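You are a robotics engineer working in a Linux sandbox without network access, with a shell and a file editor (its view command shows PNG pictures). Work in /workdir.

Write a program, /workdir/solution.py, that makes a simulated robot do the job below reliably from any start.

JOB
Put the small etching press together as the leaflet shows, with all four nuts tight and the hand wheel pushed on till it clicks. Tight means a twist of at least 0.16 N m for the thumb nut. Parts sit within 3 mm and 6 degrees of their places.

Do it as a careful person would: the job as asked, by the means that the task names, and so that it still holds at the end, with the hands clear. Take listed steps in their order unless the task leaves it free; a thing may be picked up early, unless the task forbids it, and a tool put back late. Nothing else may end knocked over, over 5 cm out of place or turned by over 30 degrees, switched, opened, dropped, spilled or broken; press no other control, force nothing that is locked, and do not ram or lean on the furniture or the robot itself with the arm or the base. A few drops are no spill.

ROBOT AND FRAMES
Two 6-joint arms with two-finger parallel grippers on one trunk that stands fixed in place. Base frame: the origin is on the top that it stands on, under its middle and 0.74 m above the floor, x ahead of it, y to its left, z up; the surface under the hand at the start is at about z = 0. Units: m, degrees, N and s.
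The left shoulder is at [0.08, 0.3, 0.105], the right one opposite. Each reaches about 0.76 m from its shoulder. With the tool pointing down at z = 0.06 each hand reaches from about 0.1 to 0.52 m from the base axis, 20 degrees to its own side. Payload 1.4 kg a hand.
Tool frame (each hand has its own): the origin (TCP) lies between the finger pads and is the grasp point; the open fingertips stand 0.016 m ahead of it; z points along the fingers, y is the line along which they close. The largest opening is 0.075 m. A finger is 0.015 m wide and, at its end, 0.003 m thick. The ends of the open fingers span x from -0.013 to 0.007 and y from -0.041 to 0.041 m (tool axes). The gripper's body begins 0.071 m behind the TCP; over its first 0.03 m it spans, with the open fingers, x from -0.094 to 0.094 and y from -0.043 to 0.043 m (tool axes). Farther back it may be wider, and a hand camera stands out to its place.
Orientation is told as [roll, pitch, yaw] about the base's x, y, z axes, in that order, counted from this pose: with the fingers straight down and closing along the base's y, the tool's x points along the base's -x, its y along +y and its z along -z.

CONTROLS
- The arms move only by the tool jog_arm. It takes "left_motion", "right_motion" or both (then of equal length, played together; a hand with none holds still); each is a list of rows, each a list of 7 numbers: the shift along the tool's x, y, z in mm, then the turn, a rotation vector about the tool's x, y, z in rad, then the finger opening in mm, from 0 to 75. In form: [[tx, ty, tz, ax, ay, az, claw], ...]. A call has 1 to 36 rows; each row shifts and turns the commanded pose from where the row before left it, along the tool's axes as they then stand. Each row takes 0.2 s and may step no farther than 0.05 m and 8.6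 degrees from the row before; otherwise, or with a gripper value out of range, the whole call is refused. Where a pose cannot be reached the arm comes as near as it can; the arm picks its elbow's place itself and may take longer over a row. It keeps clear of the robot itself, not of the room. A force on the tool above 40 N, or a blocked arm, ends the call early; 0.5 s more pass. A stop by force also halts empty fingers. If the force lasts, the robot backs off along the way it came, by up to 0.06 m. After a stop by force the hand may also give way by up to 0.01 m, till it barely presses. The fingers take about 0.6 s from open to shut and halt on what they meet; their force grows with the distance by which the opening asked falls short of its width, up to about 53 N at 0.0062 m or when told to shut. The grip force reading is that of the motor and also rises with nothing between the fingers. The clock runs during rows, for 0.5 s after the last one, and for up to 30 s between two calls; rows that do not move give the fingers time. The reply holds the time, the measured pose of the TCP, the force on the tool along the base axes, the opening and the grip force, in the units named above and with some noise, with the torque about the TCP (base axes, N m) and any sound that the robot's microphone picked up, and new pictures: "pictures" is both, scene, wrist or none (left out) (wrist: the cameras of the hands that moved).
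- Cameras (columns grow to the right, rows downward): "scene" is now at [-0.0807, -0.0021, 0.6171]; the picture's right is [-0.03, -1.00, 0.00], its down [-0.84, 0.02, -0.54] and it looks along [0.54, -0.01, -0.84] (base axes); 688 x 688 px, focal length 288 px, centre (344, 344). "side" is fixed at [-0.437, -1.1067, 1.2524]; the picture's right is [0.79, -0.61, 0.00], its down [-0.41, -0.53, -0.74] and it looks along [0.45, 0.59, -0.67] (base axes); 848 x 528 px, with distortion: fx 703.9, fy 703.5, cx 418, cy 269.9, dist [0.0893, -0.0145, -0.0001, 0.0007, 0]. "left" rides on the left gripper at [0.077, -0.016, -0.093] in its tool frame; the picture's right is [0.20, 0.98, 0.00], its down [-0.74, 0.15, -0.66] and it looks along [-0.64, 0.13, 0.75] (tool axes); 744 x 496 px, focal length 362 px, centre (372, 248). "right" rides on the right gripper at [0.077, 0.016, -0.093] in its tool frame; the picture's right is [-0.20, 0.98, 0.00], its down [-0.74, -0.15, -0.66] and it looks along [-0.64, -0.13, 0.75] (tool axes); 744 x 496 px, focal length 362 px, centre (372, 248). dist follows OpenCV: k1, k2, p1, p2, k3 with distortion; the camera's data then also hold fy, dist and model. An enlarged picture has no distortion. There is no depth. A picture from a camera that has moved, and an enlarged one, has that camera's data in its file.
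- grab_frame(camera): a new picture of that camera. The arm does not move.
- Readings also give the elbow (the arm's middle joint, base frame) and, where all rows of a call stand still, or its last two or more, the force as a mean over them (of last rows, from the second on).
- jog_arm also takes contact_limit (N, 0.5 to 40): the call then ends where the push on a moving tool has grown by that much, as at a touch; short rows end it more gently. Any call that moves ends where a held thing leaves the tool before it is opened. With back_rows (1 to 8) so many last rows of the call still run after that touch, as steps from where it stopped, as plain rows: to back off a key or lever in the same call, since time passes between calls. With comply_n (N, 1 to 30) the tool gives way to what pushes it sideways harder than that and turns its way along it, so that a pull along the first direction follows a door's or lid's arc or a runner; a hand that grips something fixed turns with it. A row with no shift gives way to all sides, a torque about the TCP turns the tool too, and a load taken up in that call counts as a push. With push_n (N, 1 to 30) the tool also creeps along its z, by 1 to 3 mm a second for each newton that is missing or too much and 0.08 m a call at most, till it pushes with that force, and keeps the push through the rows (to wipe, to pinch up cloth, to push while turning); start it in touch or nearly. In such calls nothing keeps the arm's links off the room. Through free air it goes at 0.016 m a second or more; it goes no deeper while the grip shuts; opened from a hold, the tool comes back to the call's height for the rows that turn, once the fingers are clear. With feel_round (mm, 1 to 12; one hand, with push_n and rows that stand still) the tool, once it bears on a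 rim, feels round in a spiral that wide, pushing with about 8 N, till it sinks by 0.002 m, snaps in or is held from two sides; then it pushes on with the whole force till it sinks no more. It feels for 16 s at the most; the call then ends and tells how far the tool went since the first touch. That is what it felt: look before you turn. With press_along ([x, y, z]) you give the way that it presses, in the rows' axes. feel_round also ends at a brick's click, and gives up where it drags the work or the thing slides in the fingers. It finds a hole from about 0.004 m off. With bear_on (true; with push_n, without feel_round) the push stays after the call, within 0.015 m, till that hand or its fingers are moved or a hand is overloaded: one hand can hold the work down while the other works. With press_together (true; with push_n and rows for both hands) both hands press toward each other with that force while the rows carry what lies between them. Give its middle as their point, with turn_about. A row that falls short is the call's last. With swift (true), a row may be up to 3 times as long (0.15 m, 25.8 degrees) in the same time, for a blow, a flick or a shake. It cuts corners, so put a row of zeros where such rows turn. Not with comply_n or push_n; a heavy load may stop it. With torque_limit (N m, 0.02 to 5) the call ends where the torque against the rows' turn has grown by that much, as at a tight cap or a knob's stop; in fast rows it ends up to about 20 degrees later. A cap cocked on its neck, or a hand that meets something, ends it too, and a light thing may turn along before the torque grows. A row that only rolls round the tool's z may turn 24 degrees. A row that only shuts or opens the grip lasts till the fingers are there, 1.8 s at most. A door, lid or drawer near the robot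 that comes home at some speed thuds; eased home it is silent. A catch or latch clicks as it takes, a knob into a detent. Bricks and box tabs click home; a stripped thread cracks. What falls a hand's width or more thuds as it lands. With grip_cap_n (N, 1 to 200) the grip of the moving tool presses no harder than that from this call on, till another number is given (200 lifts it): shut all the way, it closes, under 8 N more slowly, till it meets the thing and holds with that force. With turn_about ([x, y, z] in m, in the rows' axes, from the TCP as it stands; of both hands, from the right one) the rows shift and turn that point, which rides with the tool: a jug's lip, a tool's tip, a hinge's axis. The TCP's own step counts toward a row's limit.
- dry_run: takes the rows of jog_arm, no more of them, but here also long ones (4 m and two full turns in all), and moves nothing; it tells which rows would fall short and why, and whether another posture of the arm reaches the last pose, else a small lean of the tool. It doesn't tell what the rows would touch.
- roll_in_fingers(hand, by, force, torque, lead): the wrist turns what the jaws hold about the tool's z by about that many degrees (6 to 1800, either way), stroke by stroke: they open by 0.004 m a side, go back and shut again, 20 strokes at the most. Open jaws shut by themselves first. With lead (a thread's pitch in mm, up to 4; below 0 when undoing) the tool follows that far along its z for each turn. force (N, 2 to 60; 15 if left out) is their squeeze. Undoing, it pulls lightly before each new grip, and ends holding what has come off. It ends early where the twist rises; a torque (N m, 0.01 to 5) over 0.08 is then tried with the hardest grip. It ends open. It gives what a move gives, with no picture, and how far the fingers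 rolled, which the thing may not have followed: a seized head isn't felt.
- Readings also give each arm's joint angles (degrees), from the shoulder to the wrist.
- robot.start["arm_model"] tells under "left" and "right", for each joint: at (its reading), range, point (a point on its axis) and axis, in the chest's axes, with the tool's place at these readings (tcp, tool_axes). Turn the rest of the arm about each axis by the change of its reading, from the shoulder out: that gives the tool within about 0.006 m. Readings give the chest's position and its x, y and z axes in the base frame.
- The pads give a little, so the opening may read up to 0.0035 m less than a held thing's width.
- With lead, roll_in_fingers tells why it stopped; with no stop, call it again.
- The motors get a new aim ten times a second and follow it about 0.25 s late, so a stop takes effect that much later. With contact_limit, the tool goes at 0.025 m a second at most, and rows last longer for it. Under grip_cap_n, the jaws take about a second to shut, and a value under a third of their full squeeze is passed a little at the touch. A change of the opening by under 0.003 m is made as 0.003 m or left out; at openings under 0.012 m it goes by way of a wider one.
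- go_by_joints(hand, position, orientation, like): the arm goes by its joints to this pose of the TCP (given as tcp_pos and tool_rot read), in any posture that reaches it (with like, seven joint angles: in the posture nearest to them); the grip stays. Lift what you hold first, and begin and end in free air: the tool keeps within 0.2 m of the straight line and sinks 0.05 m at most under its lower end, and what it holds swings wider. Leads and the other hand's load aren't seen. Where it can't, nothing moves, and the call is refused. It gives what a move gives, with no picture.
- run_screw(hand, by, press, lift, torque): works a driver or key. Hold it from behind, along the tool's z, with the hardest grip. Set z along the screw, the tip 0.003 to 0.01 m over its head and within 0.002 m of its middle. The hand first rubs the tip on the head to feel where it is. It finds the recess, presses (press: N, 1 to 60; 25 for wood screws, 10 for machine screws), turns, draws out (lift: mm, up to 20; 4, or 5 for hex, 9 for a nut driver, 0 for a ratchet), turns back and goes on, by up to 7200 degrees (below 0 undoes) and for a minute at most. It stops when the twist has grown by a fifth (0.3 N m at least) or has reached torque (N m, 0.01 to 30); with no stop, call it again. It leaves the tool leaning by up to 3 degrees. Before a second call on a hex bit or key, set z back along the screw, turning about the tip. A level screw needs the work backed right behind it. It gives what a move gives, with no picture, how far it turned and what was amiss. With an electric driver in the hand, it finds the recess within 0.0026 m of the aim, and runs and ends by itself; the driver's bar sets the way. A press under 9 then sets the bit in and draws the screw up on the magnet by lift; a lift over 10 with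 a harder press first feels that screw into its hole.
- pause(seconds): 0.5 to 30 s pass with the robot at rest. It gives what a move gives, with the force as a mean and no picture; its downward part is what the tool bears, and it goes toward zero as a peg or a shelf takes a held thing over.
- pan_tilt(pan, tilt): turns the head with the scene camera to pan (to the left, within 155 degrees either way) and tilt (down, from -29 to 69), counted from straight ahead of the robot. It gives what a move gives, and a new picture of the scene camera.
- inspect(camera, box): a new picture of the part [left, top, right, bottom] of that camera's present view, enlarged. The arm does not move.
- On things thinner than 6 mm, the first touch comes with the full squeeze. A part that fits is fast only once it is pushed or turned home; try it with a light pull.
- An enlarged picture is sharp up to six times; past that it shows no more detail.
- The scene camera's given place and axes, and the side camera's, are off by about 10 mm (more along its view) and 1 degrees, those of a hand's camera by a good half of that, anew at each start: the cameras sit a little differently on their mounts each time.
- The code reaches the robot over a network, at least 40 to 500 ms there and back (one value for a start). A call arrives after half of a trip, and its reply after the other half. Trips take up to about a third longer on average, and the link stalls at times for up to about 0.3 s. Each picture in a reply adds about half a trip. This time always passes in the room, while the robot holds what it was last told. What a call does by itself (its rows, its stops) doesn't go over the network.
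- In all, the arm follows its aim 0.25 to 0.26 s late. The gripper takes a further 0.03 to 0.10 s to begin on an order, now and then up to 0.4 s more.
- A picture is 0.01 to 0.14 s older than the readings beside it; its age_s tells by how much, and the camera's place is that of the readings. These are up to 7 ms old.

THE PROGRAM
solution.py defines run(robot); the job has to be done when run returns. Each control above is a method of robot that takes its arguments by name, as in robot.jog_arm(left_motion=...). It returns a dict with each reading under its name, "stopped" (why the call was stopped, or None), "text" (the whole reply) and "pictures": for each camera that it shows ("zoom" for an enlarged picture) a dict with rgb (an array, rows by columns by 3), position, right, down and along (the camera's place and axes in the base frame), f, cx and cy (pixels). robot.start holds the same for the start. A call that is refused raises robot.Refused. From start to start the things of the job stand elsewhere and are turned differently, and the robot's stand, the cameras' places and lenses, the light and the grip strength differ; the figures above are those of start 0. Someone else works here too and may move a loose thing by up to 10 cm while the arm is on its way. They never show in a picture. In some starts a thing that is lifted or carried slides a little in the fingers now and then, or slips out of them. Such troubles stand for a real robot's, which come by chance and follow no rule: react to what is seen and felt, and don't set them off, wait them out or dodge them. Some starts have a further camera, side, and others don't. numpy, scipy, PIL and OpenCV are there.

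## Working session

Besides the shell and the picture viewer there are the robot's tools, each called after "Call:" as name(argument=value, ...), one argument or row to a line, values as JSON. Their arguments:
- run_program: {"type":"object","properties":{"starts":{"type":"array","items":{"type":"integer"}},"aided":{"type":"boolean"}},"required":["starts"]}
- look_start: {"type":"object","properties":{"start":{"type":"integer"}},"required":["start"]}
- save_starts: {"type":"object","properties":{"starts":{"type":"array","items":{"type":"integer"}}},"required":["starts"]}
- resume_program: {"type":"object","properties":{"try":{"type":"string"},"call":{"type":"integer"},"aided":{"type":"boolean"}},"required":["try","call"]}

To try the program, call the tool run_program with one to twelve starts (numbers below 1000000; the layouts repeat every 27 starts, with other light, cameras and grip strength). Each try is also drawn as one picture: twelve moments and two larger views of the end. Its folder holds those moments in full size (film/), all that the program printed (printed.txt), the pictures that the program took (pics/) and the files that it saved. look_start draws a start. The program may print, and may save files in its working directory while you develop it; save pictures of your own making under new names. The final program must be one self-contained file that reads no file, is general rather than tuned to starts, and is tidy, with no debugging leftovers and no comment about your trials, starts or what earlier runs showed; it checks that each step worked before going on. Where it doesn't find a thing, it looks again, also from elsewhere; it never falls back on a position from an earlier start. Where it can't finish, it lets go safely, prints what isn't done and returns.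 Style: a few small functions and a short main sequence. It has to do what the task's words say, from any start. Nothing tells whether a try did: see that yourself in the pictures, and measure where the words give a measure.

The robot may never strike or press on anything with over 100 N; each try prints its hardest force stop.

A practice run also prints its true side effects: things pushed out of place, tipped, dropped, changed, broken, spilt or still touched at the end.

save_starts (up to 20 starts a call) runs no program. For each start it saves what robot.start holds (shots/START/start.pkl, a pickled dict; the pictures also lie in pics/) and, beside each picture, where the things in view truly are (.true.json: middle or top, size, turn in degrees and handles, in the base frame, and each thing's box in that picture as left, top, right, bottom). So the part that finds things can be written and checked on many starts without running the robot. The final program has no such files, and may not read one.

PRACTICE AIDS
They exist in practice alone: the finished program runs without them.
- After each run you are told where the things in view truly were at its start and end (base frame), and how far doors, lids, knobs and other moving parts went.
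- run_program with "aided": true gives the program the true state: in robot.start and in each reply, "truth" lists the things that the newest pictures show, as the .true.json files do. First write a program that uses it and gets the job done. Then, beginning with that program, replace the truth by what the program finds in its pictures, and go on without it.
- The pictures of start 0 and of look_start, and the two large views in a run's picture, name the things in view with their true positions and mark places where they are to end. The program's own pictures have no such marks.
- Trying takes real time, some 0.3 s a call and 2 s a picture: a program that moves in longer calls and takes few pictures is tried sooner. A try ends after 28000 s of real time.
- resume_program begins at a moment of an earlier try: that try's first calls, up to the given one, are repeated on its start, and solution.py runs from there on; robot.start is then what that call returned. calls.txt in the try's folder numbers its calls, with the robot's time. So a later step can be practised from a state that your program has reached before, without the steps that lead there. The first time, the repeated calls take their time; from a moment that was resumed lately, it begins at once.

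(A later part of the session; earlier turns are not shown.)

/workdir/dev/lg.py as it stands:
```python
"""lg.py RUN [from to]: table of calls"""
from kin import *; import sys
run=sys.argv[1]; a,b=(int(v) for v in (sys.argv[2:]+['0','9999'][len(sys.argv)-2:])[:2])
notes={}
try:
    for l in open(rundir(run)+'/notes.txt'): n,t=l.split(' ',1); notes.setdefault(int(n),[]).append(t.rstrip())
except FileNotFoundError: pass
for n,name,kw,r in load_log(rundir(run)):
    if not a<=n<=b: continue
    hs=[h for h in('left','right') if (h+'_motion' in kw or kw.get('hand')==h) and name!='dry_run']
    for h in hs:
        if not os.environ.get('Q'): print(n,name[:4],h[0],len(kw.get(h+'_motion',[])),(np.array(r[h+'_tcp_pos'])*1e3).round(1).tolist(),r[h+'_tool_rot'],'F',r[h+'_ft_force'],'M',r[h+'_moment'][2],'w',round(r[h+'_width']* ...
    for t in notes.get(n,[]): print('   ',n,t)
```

```bash
cd /workdir/dev; python3 lg.py 37.25 905 930 | grep -v -E "follow miss" | cut -c1-150; python3 lg.py 34.41 886 896 | grep -v -E "follow miss" | cut -c1-150;  python3 lg.py 37.21 212 222 | grep -v -E "follow miss" | cut -c1-150
```

```text
905 jog_ r 22 [74.3, -567.0, 153.1] [-2.2, -2.1, -83.3] F [-0.3, 6.0, -3.8] M 0.09 w 35.9 0   
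    909 match shape29 0.91 moved [7.4 -1.1 -13.3 | 0.0 0.0 0.8]
    909 match shape29 0.20 moved [-5.9 -0.1 -3.0 | 0.0 0.0 2.4]
    909 match shape29 0.18 moved [5.0 -4.5 -3.8 | 0.0 0.0 13.8]
    909 match shape29 0.13 moved [3.2 3.7 -0.7 | 0.0 0.0 -12.9]
    909 match shape29 0.91 moved [11.1 -0.8 -13.4 | 0.0 0.0 1.6]
    909 match shape29 0.27 moved [8.3 -2.2 8.8 | 0.0 0.0 16.6]
    909 match shape29 0.91 moved [11.2 -0.8 -13.5 | 0.0 0.0 -23.3]
    909 match tray 0.87 moved [10.8 8.8 -18.0 | 0.0 0.0 1.0]
    909 match tray 0.82 moved [16.8 -12.2 -21.6 | 0.0 0.0 1.1]
    909 match tray 0.14 moved [1.7 14.3 -22.5 | 0.0 0.0 -1.7]
    909 match hand wheel 0.85 moved [1.0 -1.7 -5.2 | 0.0 0.0 0.2]
    909 match hand wheel 0.42 moved [-0.5 -5.1 -3.3 | 0.0 0.0 -0.5]
    909 match hand wheel 0.48 moved [0.5 2.0 9.9 | 2.9 -0.2 -0.4]
    909 match hand wheel 0.45 moved [-0.3 -7.1 -2.3 | 5.5 -2.6 -3.0]
    909 match hand wheel 0.41 moved [4.0 -10.4 2.2 | -6.3 8.8 -1.4]
    909 match hand wheel 0.45 moved [1.1 -6.0 -6.8 | -4.0 8.4 -5.1]
    909 match hand wheel 0.41 moved [0.0 -6.5 -1.0 | 4.2 0.5 2.1]
    909 match hand wheel 0.50 moved [1.8 1.2 11.6 | 6.2 8.1 6.3]
    909 match hand wheel 0.58 moved [4.3 5.4 29.6 | 0.0 0.0 -0.2]
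    909 match hand wheel 0.58 moved [4.5 0.8 15.3 | -3.1 -2.5 0.9]
    909 match hand wheel 0.53 moved [1.3 -3.9 17.7 | 5.4 3.8 -3.1]
    909 match hand wheel 0.58 moved [5.3 -0.9 25.2 | 7.4 2.1 -0.8]
    909 match hand wheel 0.58 moved [8.9 4.0 27.2 | 1.6 5.7 -1.1]
    909 match hand wheel 0.51 moved [7.8 7.2 20.7 | -5.1 7.3 0.3]
    909 match hand wheel 0.44 moved [7.2 4.5 16.4 | -6.4 10.2 5.4]
    909 SURVEY [212.8 -28.8 0.0 | 0.0 0.0 0.9] [-13.6 -5.3 0.0 | 0.0 0.0 0.0] 2 {'hand wheel': [[279.0, -334.0]]}
910 jog_ r 1 [73.3, -567.3, 153.1] [-2.2, -2.0, -83.6] F [1.7, 7.6, -4.9] M 0.12 w 66.9 0   
912 jog_ r 22 [270.0, -330.3, 144.4] [0.5, -3.5, -13.2] F [5.9, -1.8, 4.7] M 0.11 w 66.9 0   
913 jog_ r 4 [267.7, -333.4, 107.2] [-0.7, -2.2, -12.4] F [0.1, -0.2, 4.0] M -0.1 w 66.9 0   
    914 match hand wheel 0.88 moved [-8.7 -9.6 0.1 | -0.8 0.5 -0.2]
915 jog_ r 5 [279.4, -351.2, 74.8] [-1.6, -2.1, -13.6] F [0.1, 1.2, 4.1] M -0.1 w 66.9 0   
916 jog_ r 3 [280.8, -344.7, 64.2] [-1.0, -2.8, -12.5] F [0.1, -0.8, 2.8] M -0.06 w 66.9 0   
    917 match hand wheel 0.92 moved [0.0 1.5 -0.5 | 0.3 0.6 -0.0]
    917 STEER [-0.0 0.7 7.6 | -0.2 -0.9 0.6]
918 jog_ r 10 [281.6, -345.4, 56.9] [-1.5, -1.9, -12.4] F [-0.1, -1.8, 4.3] M 0.1 w 66.9 0   
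    919 match hand wheel 0.90 moved [0.6 0.2 -0.0 | 0.0 0.0 -0.0]
    919 STEER [-0.1 0.7 0.6 | -0.4 -0.0 0.9]
920 jog_ r 9 [281.9, -345.4, 38.4] [-1.5, -2.0, -12.5] F [-0.5, -1.2, 3.1] M 0.04 w 66.9 0   
    920 GRASP hand wheel [0.4 0.3 0.1 | -0.4 -0.1 0.6]
921 jog_ r 1 [282.0, -345.6, 38.3] [-1.6, -2.0, -12.5] F [0.0, -2.2, 4.9] M 0.02 w 54.3 51   
922 jog_ r 5 [281.2, -345.5, 68.5] [-1.6, -2.1, -12.5] F [-0.2, -1.4, -5.5] M 0.09 w 55.0 0   
    923 match hand wheel 0.87 moved [0.5 -0.1 -1.5 | -0.5 -1.4 0.0]
    923 HELD [-0.1 0.0 1.6 | -0.3 -1.3 0.6]
    923 PUT [160.0 120.0 0.0 | 0.0 0.0 75.0]
924 jog_ r 6 [280.7, -345.4, 69.5] [-1.5, -1.9, -12.5] F [0.3, 0.4, -0.6] M 0.01 w 0.0 39  stopped in row 1 (right hand): the held thing left the tool
    924 TROUBLE the right arm was stopped (stopped in row 1 (right hand): the held thing left the tool; the commanded pose is now the measured one)
925 jog_ l 2 [81.8, 565.4, 156.3] [0.2, -3.2, 86.4] F [-0.8, 1.6, 1.7] M 0.01 w 40.3 0   
926 jog_ l 2 [82.1, 565.3, 156.3] [0.2, -3.1, 86.3] F [-0.6, 0.1, 0.6] M 0.01 w 40.3 0   
927 jog_ l 3 [82.1, 565.2, 156.3] [0.2, -3.1, 86.3] F [-0.3, -0.1, 0.4] M -0.01 w 40.3 0   
928 jog_ r 2 [280.7, -345.4, 69.5] [-1.5, -2.0, -12.5] F [-0.8, 1.2, -0.3] M 0.01 w 0.0 39   
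929 jog_ r 2 [280.7, -345.4, 69.5] [-1.5, -2.0, -12.5] F [0.0, -0.2, -0.6] M -0.02 w 0.0 38   
930 jog_ r 1 [280.8, -345.6, 69.5] [-1.5, -2.0, -12.6] F [-0.2, -0.3, -0.1] M 0.01 w 12.1 0   
886 jog_ r 4 [212.8, -242.1, 109.0] [3.3, -1.9, -55.5] F [1.9, 1.8, 3.9] M -0.07 w 67.3 0   
    887 match hand wheel 0.89 moved [2.1 -1.6 -4.2 | -0.3 0.2 -0.1]
888 jog_ r 5 [224.8, -263.4, 68.1] [1.5, -2.1, -55.4] F [-1.0, 2.6, 3.3] M -0.08 w 67.3 0   
889 jog_ r 3 [227.0, -263.2, 59.7] [2.7, -2.9, -55.4] F [4.9, 3.6, 3.5] M -0.06 w 67.3 0   
    890 match hand wheel 0.82 moved [-0.6 0.4 -0.1 | 0.3 -0.1 0.0]
    890 STEER [1.3 1.4 8.4 | 0.1 -0.4 0.0]
891 jog_ r 10 [225.1, -263.1, 50.3] [2.3, -2.5, -55.2] F [-0.7, -2.4, 3.9] M 0.12 w 67.3 0   
    892 match hand wheel 0.83 moved [0.1 0.5 -0.4 | 0.1 -0.0 0.0]
    892 STEER [1.1 -1.0 -0.2 | -0.3 -0.1 0.0]
893 jog_ r 8 [225.6, -263.0, 31.1] [2.3, -2.5, -55.2] F [-0.1, -0.4, 3.7] M 0.02 w 67.3 0   
    893 GRASP hand wheel [1.0 -0.7 -1.5 | -0.3 -0.2 0.1]
894 jog_ r 1 [226.0, -262.9, 30.9] [2.4, -2.5, -55.3] F [0.6, -1.2, 6.1] M -0.03 w 54.3 60   
895 jog_ r 6 [226.8, -263.0, 60.4] [3.0, -2.9, -55.3] F [-0.5, 0.0, 0.0] M 0.01 w 0.0 45  stopped in row 6 (right hand): the held thing left the tool;
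    895 TROUBLE the right arm was stopped (stopped in row 6 (right hand): the held thing left the tool; the commanded pose is now the measured one)
896 jog_ l 2 [87.0, 556.0, 151.9] [-2.3, 2.0, 85.7] F [1.1, 6.6, 3.2] M -0.03 w 40.3 0   
    212 match felt 1.00 moved [0.9 0.1 -0.1 | 0.1 -0.0 -0.1]
    212 STEER [-1.8 -2.8 1.3 | -0.5 0.6 0.3]
213 jog_ r 10 [296.5, -183.4, 42.4] [3.6, 0.2, 84.3] F [1.1, -1.3, 2.8] M 0.07 w 62.9 0   ['stops so far: 1']
    214 match felt 1.00 moved [-0.2 0.8 -0.2 | 0.0 -0.0 0.1]
    214 STEER [-1.0 0.2 -0.1 | -0.2 0.3 -0.1]
215 jog_ r 8 [296.2, -183.3, 24.6] [3.7, 0.3, 84.3] F [0.8, -0.4, 3.7] M 0.0 w 62.9 0   ['stops so far: 1']
    215 GRASP felt [-0.5 0.3 0.2 | -0.1 0.4 -0.0]
216 jog_ r 1 [295.3, -183.9, 22.5] [3.8, 0.4, 84.3] F [1.5, 0.5, 3.9] M 0.03 w 51.5 14   ['stops so far: 1']
217 jog_ r 5 [297.1, -182.7, 52.3] [3.7, 0.3, 84.3] F [0.2, -0.4, -5.0] M 0.03 w 51.5 14   ['stops so far: 1']
    218 match felt 1.00 moved [0.6 0.6 2.0 | -0.1 -0.0 0.5]
    218 HELD [-1.1 -0.6 -1.9 | -0.1 -0.3 -0.5]
219 jog_ r 6 [298.2, -183.0, 124.3] [3.4, 0.0, 84.3] F [0.7, 0.0, 0.3] M -0.01 w 34.6 0  stopped in row 6 (right hand): the held thing left the tool; 
    219 TROUBLE the right arm was stopped (stopped in row 6 (right hand): the held thing left the tool; the commanded pose is now the measured one)
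220 jog_ l 2 [87.1, 554.4, 150.5] [-2.9, 1.3, 82.3] F [-1.7, -4.8, -2.1] M -0.09 w 68.4 0   ['stops so far: 1']
221 jog_ l 2 [86.9, 554.2, 150.0] [-2.9, 1.5, 82.3] F [-1.1, -4.8, -1.5] M -0.09 w 68.4 0   ['stops so far: 1']
222 jog_ l 3 [86.9, 554.2, 150.0] [-2.9, 1.5, 82.3] F [-1.1, -4.0, -1.0] M -0.09 w 68.4 0   ['stops so far: 1']
```

```bash
cd /workdir; ls dev; wc -l dev/p_*.py; ls runs | tail -5
```

```text
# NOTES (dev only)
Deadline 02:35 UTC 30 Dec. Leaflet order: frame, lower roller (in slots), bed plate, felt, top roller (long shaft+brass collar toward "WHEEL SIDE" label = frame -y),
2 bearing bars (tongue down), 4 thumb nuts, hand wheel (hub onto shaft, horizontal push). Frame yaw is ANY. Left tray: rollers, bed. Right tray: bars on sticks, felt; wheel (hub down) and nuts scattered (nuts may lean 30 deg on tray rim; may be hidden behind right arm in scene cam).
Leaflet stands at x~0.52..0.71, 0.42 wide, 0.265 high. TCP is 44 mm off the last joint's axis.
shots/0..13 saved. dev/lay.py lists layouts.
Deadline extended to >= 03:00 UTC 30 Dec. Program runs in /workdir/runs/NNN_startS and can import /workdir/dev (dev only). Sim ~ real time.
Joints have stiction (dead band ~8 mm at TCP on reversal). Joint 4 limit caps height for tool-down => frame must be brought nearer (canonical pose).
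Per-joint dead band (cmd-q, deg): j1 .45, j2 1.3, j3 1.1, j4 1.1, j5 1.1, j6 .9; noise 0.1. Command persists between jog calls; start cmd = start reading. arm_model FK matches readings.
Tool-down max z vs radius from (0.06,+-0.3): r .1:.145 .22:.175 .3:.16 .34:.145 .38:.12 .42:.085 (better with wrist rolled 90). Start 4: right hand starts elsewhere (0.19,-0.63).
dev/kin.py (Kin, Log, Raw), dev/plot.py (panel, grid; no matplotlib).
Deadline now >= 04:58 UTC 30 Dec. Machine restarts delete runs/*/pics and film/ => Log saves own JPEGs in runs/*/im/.
Wrist cam: fingers enter from picture bottom, tips near (283,225)/(510,187) right cam at 75 mm; camera is a ~25mm cube on a stalk. Pole base near (0.04,0).
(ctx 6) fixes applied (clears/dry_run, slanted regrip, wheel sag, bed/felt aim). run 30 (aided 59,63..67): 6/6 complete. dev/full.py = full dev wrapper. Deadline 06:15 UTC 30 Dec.
(ctx 6) dev/final.py OUT = clean file; odd.py/slid.py/ov.py tools. drag limited to x>.15 (pole). Part.aim added.
run 31 = own drop tests (nuts flip 1/3, wheel 1/2; not handled). run 32 = injected drops (dev/inj.py)
(ctx 7) felt aim 0,.3; acceptance vs true seat; held-up guard; adrift both arms. run 33 = first unaided (logged) on 14..20
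run 33 crashed (wrapper bug), layouts 14-19 used. Layouts 15,16: fittings tray blocks the centre => need station y~.105 + left arm for everything
share_out/free_spot/clutter/grips list written. run 34 = aided 41,42,43,46(forced mirror via dev/mir.py),69,70
(ctx 8) run 34: 43 bed shifted by relay put-down (arms' frames differ 20 mm) -> per-arm drift; 41 frame too near pole for wheel hover
per-arm offset, station .21, well_held applied. run 36 = unaided logged on 20..25
run 36 = short check; run 37 = unaided logged 20..25
run 37: 5/6 (23: 4th nut fell on the bed)
__pycache__
a1.py
bfit.py
build.py
c1.py
cl.py
crop.py
d1.py
d2.py
dr.py
drop1.py
f1.pkl
f1.py
f2.pkl
f2.py
f3.py
f4.py
fd.py
final.py
fm.py
fm2.py
full.py
inj.py
k1.py
k2.py
k3.py
kin.py
lay.py
lay2.py
lg.py
mir.py
mot.py
mv.py
nuty.py
odd.py
off.py
old26
old28
old32
old33
old34
ov.py
ov2.py
ov3.py
ov4.py
ov5.py
p_1geo.py
p_2vis.py
p_3arm.py
p_4find.py
p_5job.py
p_6part.py
p_7nut.py
p_8wheel.py
p_9main.py
pfit.py
pl1.py
plot.py
press.py
rig.py
rm1.py
rm2.py
rm3.py
s1.py
s2.py
show.py
slid.py
sol_full26.py
sub.py
sv.py
sv1.py
sv2.py
sv3.py
sv4.py
sv5.py
sv6.py
sv7.py
t1.py
tr1.py
tr2.py
tr3.py
tr4.py
tt.py
tv.py
v1.py
vis.py
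w1.py
w2.py
w3.py
w4.py
ws.py
zm.py
  212 dev/p_1geo.py
  124 dev/p_2vis.py
  286 dev/p_3arm.py
  137 dev/p_4find.py
  203 dev/p_5job.py
  222 dev/p_6part.py
   58 dev/p_7nut.py
   52 dev/p_8wheel.py
  130 dev/p_9main.py
 1424 total
037_start21
037_start22
037_start23
037_start24
037_start25
```

```bash
cd /workdir/dev; cat p_1geo.py p_2vis.py
```

```text
"""Assemble the small etching press.

Every part has a solid model that is matched to the edges in the pictures. The hand cameras measure
the held part against the frame, and the arms are steered joint by joint through their friction.
"""
import contextlib
import copy
import functools
import itertools
from typing import NamedTuple

import cv2
import numpy as np
from numpy.linalg import inv, norm
from scipy.optimize import least_squares
from scipy.spatial import ConvexHull
from scipy.spatial.transform import Rotation

MM = 1e-3
DEG = np.pi / 180


class Trouble(Exception):
    """A step did not work out."""


# ---------------------------------------------------------------- poses (4 x 4, metres)

def rot(vector):
    return Rotation.from_rotvec(vector).as_matrix()


def pose(turn=np.eye(3), place=(0, 0, 0)):
    out = np.eye(4)
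    out[:3, :3], out[:3, 3] = turn, place
    return out


def shift(x=0, y=0, z=0):
    return pose(place=(x, y, z))


def along(at, distance):
    """A shift along a pose's z."""
    return shift(*at[:3, 2] * distance)


def spin(axis, degrees):
    return pose(Rotation.from_euler(axis, degrees, degrees=True).as_matrix())


def twist(step):
    return pose(rot(step[3:]), step[:3])


def untwist(a):
    return np.r_[a[:3, 3], Rotation.from_matrix(a[:3, :3]).as_rotvec()]


def apply(a, points):
    return np.asarray(points) @ a[:3, :3].T + a[:3, 3]


def between(a, b, share):
    return a @ twist(share * untwist(inv(a) @ b))


def gap(a, b):
    """The shift and the turn that lead from a to b, along the outer axes."""
    return np.r_[b[:3, 3] - a[:3, 3], Rotation.from_matrix(b[:3, :3] @ a[:3, :3].T).as_rotvec()]


def yaw_of(a):
    return np.arctan2(a[1, 0], a[0, 0]) / DEG


def wrap(degrees):
    return (degrees + 180) % 360 - 180


def flat(x, y, z, yaw=0):
    return shift(x, y, z) @ spin('z', yaw)


def upright(a, z=0):
    return flat(*a[:2, 3], z, yaw_of(a))


def pinch(x, y, z, heading, lean=0):
    """A tool pose with the fingertips at this point; lean tips the fingers away from the camera."""
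    return flat(x, y, z, heading) @ spin('y', 180 - lean) @ shift(z=-15.5 * MM)


# ---------------------------------------------------------------- solid models (given in mm)

def box(xs, ys, zs):
    return [(x, y, z) for x in xs for y in ys for z in zs]


def drum(rings, at=(0, 0, 0), axis=2, sides=32):
    t = np.arange(sides) * 2 * np.pi / sides
    points = [np.c_[r * np.cos(t), r * np.sin(t), np.full(sides, h)] for r, h in rings]
    return np.roll(np.vstack(points), axis - 2, 1) + at


def hull_edges(corners, step):
    """Points along the edges of a convex piece: place, direction and both faces' normals."""
    hull, rows = ConvexHull(corners), []
    for i, (face, others) in enumerate(zip(hull.simplices, hull.neighbors)):
        for j, other in enumerate(others):
            n1, n2 = hull.equations[[i, other], :3]
            if other > i and n1 @ n2 < 0.9999:
                a, b = corners[np.delete(face, j)]
                count = max(1, round(norm(b - a) / step))
                rows += [np.r_[a + (b - a) * (k + .5) / count, (b - a) / norm(b - a), n1, n2] for k in range(count)]
    return np.array(rows)


def ring_edges(radius, x, y, z):
    t = np.arange(20) * np.pi / 10
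    out, up = np.c_[np.cos(t), np.sin(t), 0 * t], np.tile([0., 0, 1], (len(t), 1))
    return np.c_[(out * radius + (x, y, z)) * MM, np.cross(up, out), up, up]


class Shape:
    """Convex pieces with their edges; plain pieces only hide things, rings are circles on top faces."""

    def __init__(self, pieces, plain=(), rings=(), step=2.0):
        corners = [np.array(piece, float) * MM for piece in (*pieces, *plain)]
        self.corners = np.vstack(corners)
        self.planes = [np.unique(ConvexHull(c).equations.round(7), axis=0) for c in corners]
        edges = [self.exposed(hull_edges(c, step * MM), k) for k, c in enumerate(corners[:len(pieces)])]
        self.edges = np.vstack(edges + [ring_edges(*ring) for ring in rings])

    def exposed(self, edges, own):
        for a, b in ((6, 9), (9, 6)):
            for k, planes in enumerate(self.planes):
                beside = edges[:, :3] + .2 * MM * (edges[:, a:a + 3] - .5 * edges[:, b:b + 3])
                edges = edges[((beside @ planes[:, :3].T + planes[:, 3]).max(1) > 0) | (k == own)]
        return edges

    def plus(self, other, at):
        """This shape with another on it that hides some of its edges."""
        both = copy.copy(self)
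        both.planes = self.planes + [planes @ inv(at) for planes in other.planes]
        return both

    def hides(self, eye, points):
        rays = points - eye
        end, hidden = 1 - .4 * MM / norm(rays, axis=1), np.zeros(len(points), bool)
        for planes in self.planes:
            slope = rays @ planes[:, :3].T + 1e-13
            t = -(planes[:, :3] @ eye + planes[:, 3] + .03 * MM) / slope
            hidden |= np.where(slope < 0, t, 0).max(1, initial=0) < np.minimum(np.where(slope > 0, t, 9).min(1), end)
        return hidden

    def seen_from(self, eye):
        """The visible edge points, and how much each counts: outlines more than creases."""
        e = self.edges
        rays = (eye - e[:, :3]) / norm(eye - e[:, :3], axis=1)[:, None]
        a, b, bend = (e[:, 6:9] * rays).sum(1), (e[:, 9:] * rays).sum(1), (e[:, 6:9] * e[:, 9:]).sum(1)
        facing = np.minimum(a, b) > .15
        weight = np.where((a * b < 0) | facing & (bend > .9999), 1, .4 * (facing & (bend < .8)))
        keep = weight > 0
        keep[keep] = ~self.hides(eye, e[keep, :3])
        return e[keep], weight[keep]


def frame_shape():
    pieces = [box((-99.6, 99.6), (-54.4, 54.4), (1.4, 6.7))]
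    for a in (1, -1):
        pieces += [box((a * 75.2, a * 84.9), (-33.5, 33.5), (6.7, 38.2)),
                   box((-5.6, 5.6), (a * 35.1, a * 46.9), (6.7, 19.6))]
        for b in (1, -1):
            post = ((5.6, 6.7), (43.6, 6.7), (35.7, 77.6), (8.2, 77.6), (5.6, 74.9))
            pieces += [[(a * x, b * y, z) for y in (35.1, 46.9) for x, z in post],
                       drum([(3.2, 77.6), (3.2, 98), (1.8, 100)], (a * 26, b * 41, 0), sides=16),
                       box((a * 75.2, a * 84.9), (b * 30.8, b * 33.5), (38.2, 42.9))]
    return Shape(pieces, step=2.5)


def roller_shape(front, collar=()):
    return Shape([drum([(12.5, -33.7), (14, -32.2), (14, 32.2), (12.5, 33.7)], axis=1),
                  drum([(5, -33.7), (5, -49.8), (4, -50.8)], axis=1, sides=16),
                  drum([(5, 33.7), (5, front - 1), (4, front)], axis=1, sides=16), *collar])


@functools.cache
def finger_shape(opening):
    tip, knee = box((-6.5, 5.5), (0, 2.76), (15.5,)), box((-27.4, 7.2), (0, 6.4), (-12.8,))
    root, block = box((-55.8, 7.2), (2.05, 19.3), (-44.1,)), box((-60, 7.3), (1.9, 22), (-44.1, -66))

    def both(*pieces):
        return [[(x, side * (y + opening / 2), z) for x, y, z in piece] for piece in pieces for side in (1, -1)]
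    return Shape(both(tip + knee, knee + root), both(block) + [box((-94, -15), (-62, 62), (-62, -100))], step=1.5)


SHAPES = {
    'frame': frame_shape(),
    'tray': Shape([box((-126, 126), (-125, 125), (0, 14))], step=5),
    'lower roller': roller_shape(51),
    'top roller': roller_shape(71, [drum([(7.5, 50.7), (7.5, 53.5)], axis=1, sides=16)]),
    'bed plate': Shape([box((-100, 100), (-28, 28), (0, 6))]),
    'felt': Shape([box((-55, 55), (-26, 26), (0, 4))]),
    'bearing bar': Shape([box((-37, 37), (-8, 8), (0, 9.8)), box((-4.9, 4.9), (-5.7, 5.7), (-9, 0))],
                         rings=[(3.7, x, 0, 9.8) for x in (26, -26)]),
    'thumb nut': Shape([drum([(11.3, 4.1), (11.3, 14)])], [drum([(7, 0), (7, 4.1)])], [(3.2, 0, 0, 14)]),
    'hand wheel': Shape([drum([(26, 17), (28, 19), (28, 26.2), (26, 28.2)]), drum([(10, 0), (10, 17)])],
                        rings=[(7.8, 0, 0, 29), (22, 0, 0, 28.2)]),
}


# ---------------------------------------------------------------- matching models to pictures

class View:
    """A picture, where its camera is taken to be, and the shapes that stand in the way."""

    def __init__(self, picture, place=None, blockers=()):
        self.rgb, self.f = picture['rgb'], picture['f']
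        self.centre = np.array([picture['cx'], picture['cy']]) - .5
        self.size = np.array(self.rgb.shape[1::-1])
        self.pose = camera_pose(picture) if place is None else place
        self.blockers = list(blockers)
        self.smooth = cv2.GaussianBlur(self.rgb.astype(np.float32), (0, 0), .8)

    def move(self, place):
        self.blockers = [(shape, place @ inv(self.pose) @ at) for shape, at in self.blockers]
        self.pose = place

    def pixels(self, points):
        local = (points - self.pose[:3, 3]) @ self.pose[:3, :3]
        return local[..., :2] / np.maximum(local[..., 2:], MM) * self.f + self.centre

    def outline(self, shape, at):
        """The visible edge points of a shape, their pixels, their normals in the picture, their weights."""
        eye = self.pose[:3, 3]
        edges, weight = shape.seen_from(apply(inv(at), eye))
        points = apply(at, edges[:, :3])
        pixels = self.pixels(points)
        keep = ((pixels > 4) & (pixels < self.size - 5)).all(1)
        for other, place in self.blockers:
            keep[keep] = ~other.hides(apply(inv(place), eye), apply(inv(place), points[keep]))
        along = self.pixels(points + .1 * MM * edges[:, 3:6] @ at[:3, :3].T) - pixels
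        normals = along[:, ::-1] * (1, -1) / (norm(along, axis=1)[:, None] + 1e-12)
        return edges[keep, :3], pixels[keep], normals[keep], weight[keep]

    def nearest(self):
        """For each of twelve directions and each pixel, the nearest edge of that direction."""
        gx, gy = (cv2.Sobel(np.sqrt(self.smooth), -1, k, 1 - k) * 12.5 for k in (1, 0))
        edge = cv2.Canny(gx.astype(np.int16), gy.astype(np.int16), 12, 24, L2gradient=True) > 0
        angle, maps = .5 * np.arctan2(2 * (gx * gy).sum(2), (gx * gx - gy * gy).sum(2)), []
        for way in np.arange(12) * np.pi / 12:
            on = edge & (np.abs(np.sin(angle - np.float32(way))) < .3)
            on[0, 0] = True
            label = cv2.distanceTransformWithLabels(np.uint8(~on), cv2.DIST_L2, 5, labelType=cv2.DIST_LABEL_PIXEL)[1]
            maps.append(np.argwhere(on)[:, ::-1].astype(np.int16)[label - 1])
        return np.array(maps)

    def probe(self, pixels, normals, reach):
        """How far along each normal the best edge lies, and how strong it is."""
        steps = np.arange(-reach - 1, reach + 1.1, .5)
        line = pixels[:, None] + steps[:, None] * normals[:, None]
        profile = sum(cv2.remap(self.smooth, np.float32(line + side * normals[:, None, ::-1] * (1, -1)), None,
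                                cv2.INTER_LINEAR, borderMode=cv2.BORDER_REPLICATE) for side in (-1.5, 0, 1.5)) / 3
        slope = norm((profile[:, 2:] - profile[:, :-2]) / np.sqrt(4 * profile.mean(1, keepdims=True) + 20), axis=2)
        a, b, c, steps = slope[:, :-2], slope[:, 1:-1], slope[:, 2:], steps[2:-2]
        merit = np.sqrt(b) * ((b >= a) & (b > c)) * np.exp(-(steps / reach) ** 2)
        best = np.arange(len(pixels)), merit.argmax(1)
        a, b, c = a[best], b[best], c[best]
        return steps[best[1]] + .25 * (a - c) / np.minimum(a - 2 * b + c, -1e-6), b * (merit[best] > 0)

    def slopes(self, at, points, normals, freedom):
        start = self.pixels(apply(at, points))
        moved = [self.pixels(apply(at @ twist(way * 1e-3), points)) for way in freedom]
        return ((np.array(moved) - start) * normals).sum(2).T * 1e3


def camera_pose(picture):
    axes = np.c_[picture['right'], picture['down'], picture['along']]
    return pose(Rotation.from_matrix(axes).as_matrix(), picture['position'])


def freedom(at, about, shifts, turns):
    """Twists of a thing at a pose that shift it (mm) along and turn it (degrees) about another pose's axes."""
    change, sizes = inv(at) @ about, np.r_[np.ones(3) * shifts * MM, np.ones(3) * turns * DEG]
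    return np.array([untwist(change @ twist(way * 1e-3) @ inv(change)) * 1e3 for way in np.diag(sizes) if way.any()])


def search(view, shape, at, ways, tries):
    """Slide many guesses onto the nearest edges; gives the best as amounts of the ways."""
    points, _, normals, weight = view.outline(shape, at)
    points, normals, weight = (a[::len(points) // 200 + 1] for a in (points, normals, weight))
    slopes, weight = view.slopes(at, points, normals, ways), weight * 12 / weight.sum()
    squares = (slopes[:, :, None] * slopes[:, None]).reshape(len(points), -1)
    direction = np.round(np.arctan2(normals[:, 1], normals[:, 0]) * 12 / np.pi).astype(int) % 12
    guesses = np.random.default_rng(0).normal(size=(tries, len(ways))) * np.linspace(0, 1.8, tries)[:, None]
    for scale in (12, 9, 7, 5, 4, 4, 3, 3, 2, 2, 1.5):
        steps = guesses @ ways
        pixels = view.pixels(apply(at, points @ rot(steps[:, 3:]).transpose(0, 2, 1) + steps[:, None, :3]))
        cell = np.clip(pixels.round(), 0, view.size - 1).astype(int)
        miss = view.nearest[direction, cell[..., 1], cell[..., 0]] - pixels
        close = 1 / (1 + (miss ** 2).sum(2) / scale ** 2)
        order = np.argsort(.02 * (guesses ** 2).sum(1) - close @ weight)
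        trust = close ** 2 * weight * 4 / scale ** 2
        stiffness = (trust @ squares).reshape(len(guesses), len(ways), -1) + .3 * np.eye(len(ways))
        pull = (trust * (miss * normals).sum(2)) @ slopes - .1 * guesses
        guesses = (guesses + np.linalg.solve(stiffness, pull[..., None])[..., 0])[order[:max(20, len(order) * 3 // 4)]]
    return guesses[0]


def match(view, shape, at, ways, tries=400):
    """The pose near a guess at which a shape fits the picture, and the share of its edges that are there."""
    if len(view.outline(shape, at)[0]) < 15:
        return at, 0.
    amounts = search(view, shape, at, ways, tries)
    at = at @ twist(amounts @ ways)
    for reach in (5, 4, 3, 2, 2):
        points, pixels, normals, weight = view.outline(shape, at)
        if len(points) < 15:
            return at, 0.
        offset, strength = view.probe(pixels, normals, reach)
        slopes, more = view.slopes(at, points, normals, ways), np.zeros(len(ways))
        for _ in range(4):
            rest = offset - slopes @ more
            trust = np.clip((strength - .15) / .6, 0, 1) / (1 + (rest / (.35 * reach)) ** 2) ** 2 / (.6 * reach) ** 2
            stiffness = slopes.T @ (slopes * trust[:, None]) + np.eye(len(ways))
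            more = np.linalg.solve(stiffness, slopes.T @ (trust * offset) - amounts)
        amounts, at = amounts + more, at @ twist(more @ ways)
    return at, np.average((np.abs(rest) < 1.2) & (strength > .25), weights=weight)


def best(fits):
    return max(fits, key=lambda fit: fit[1])
```

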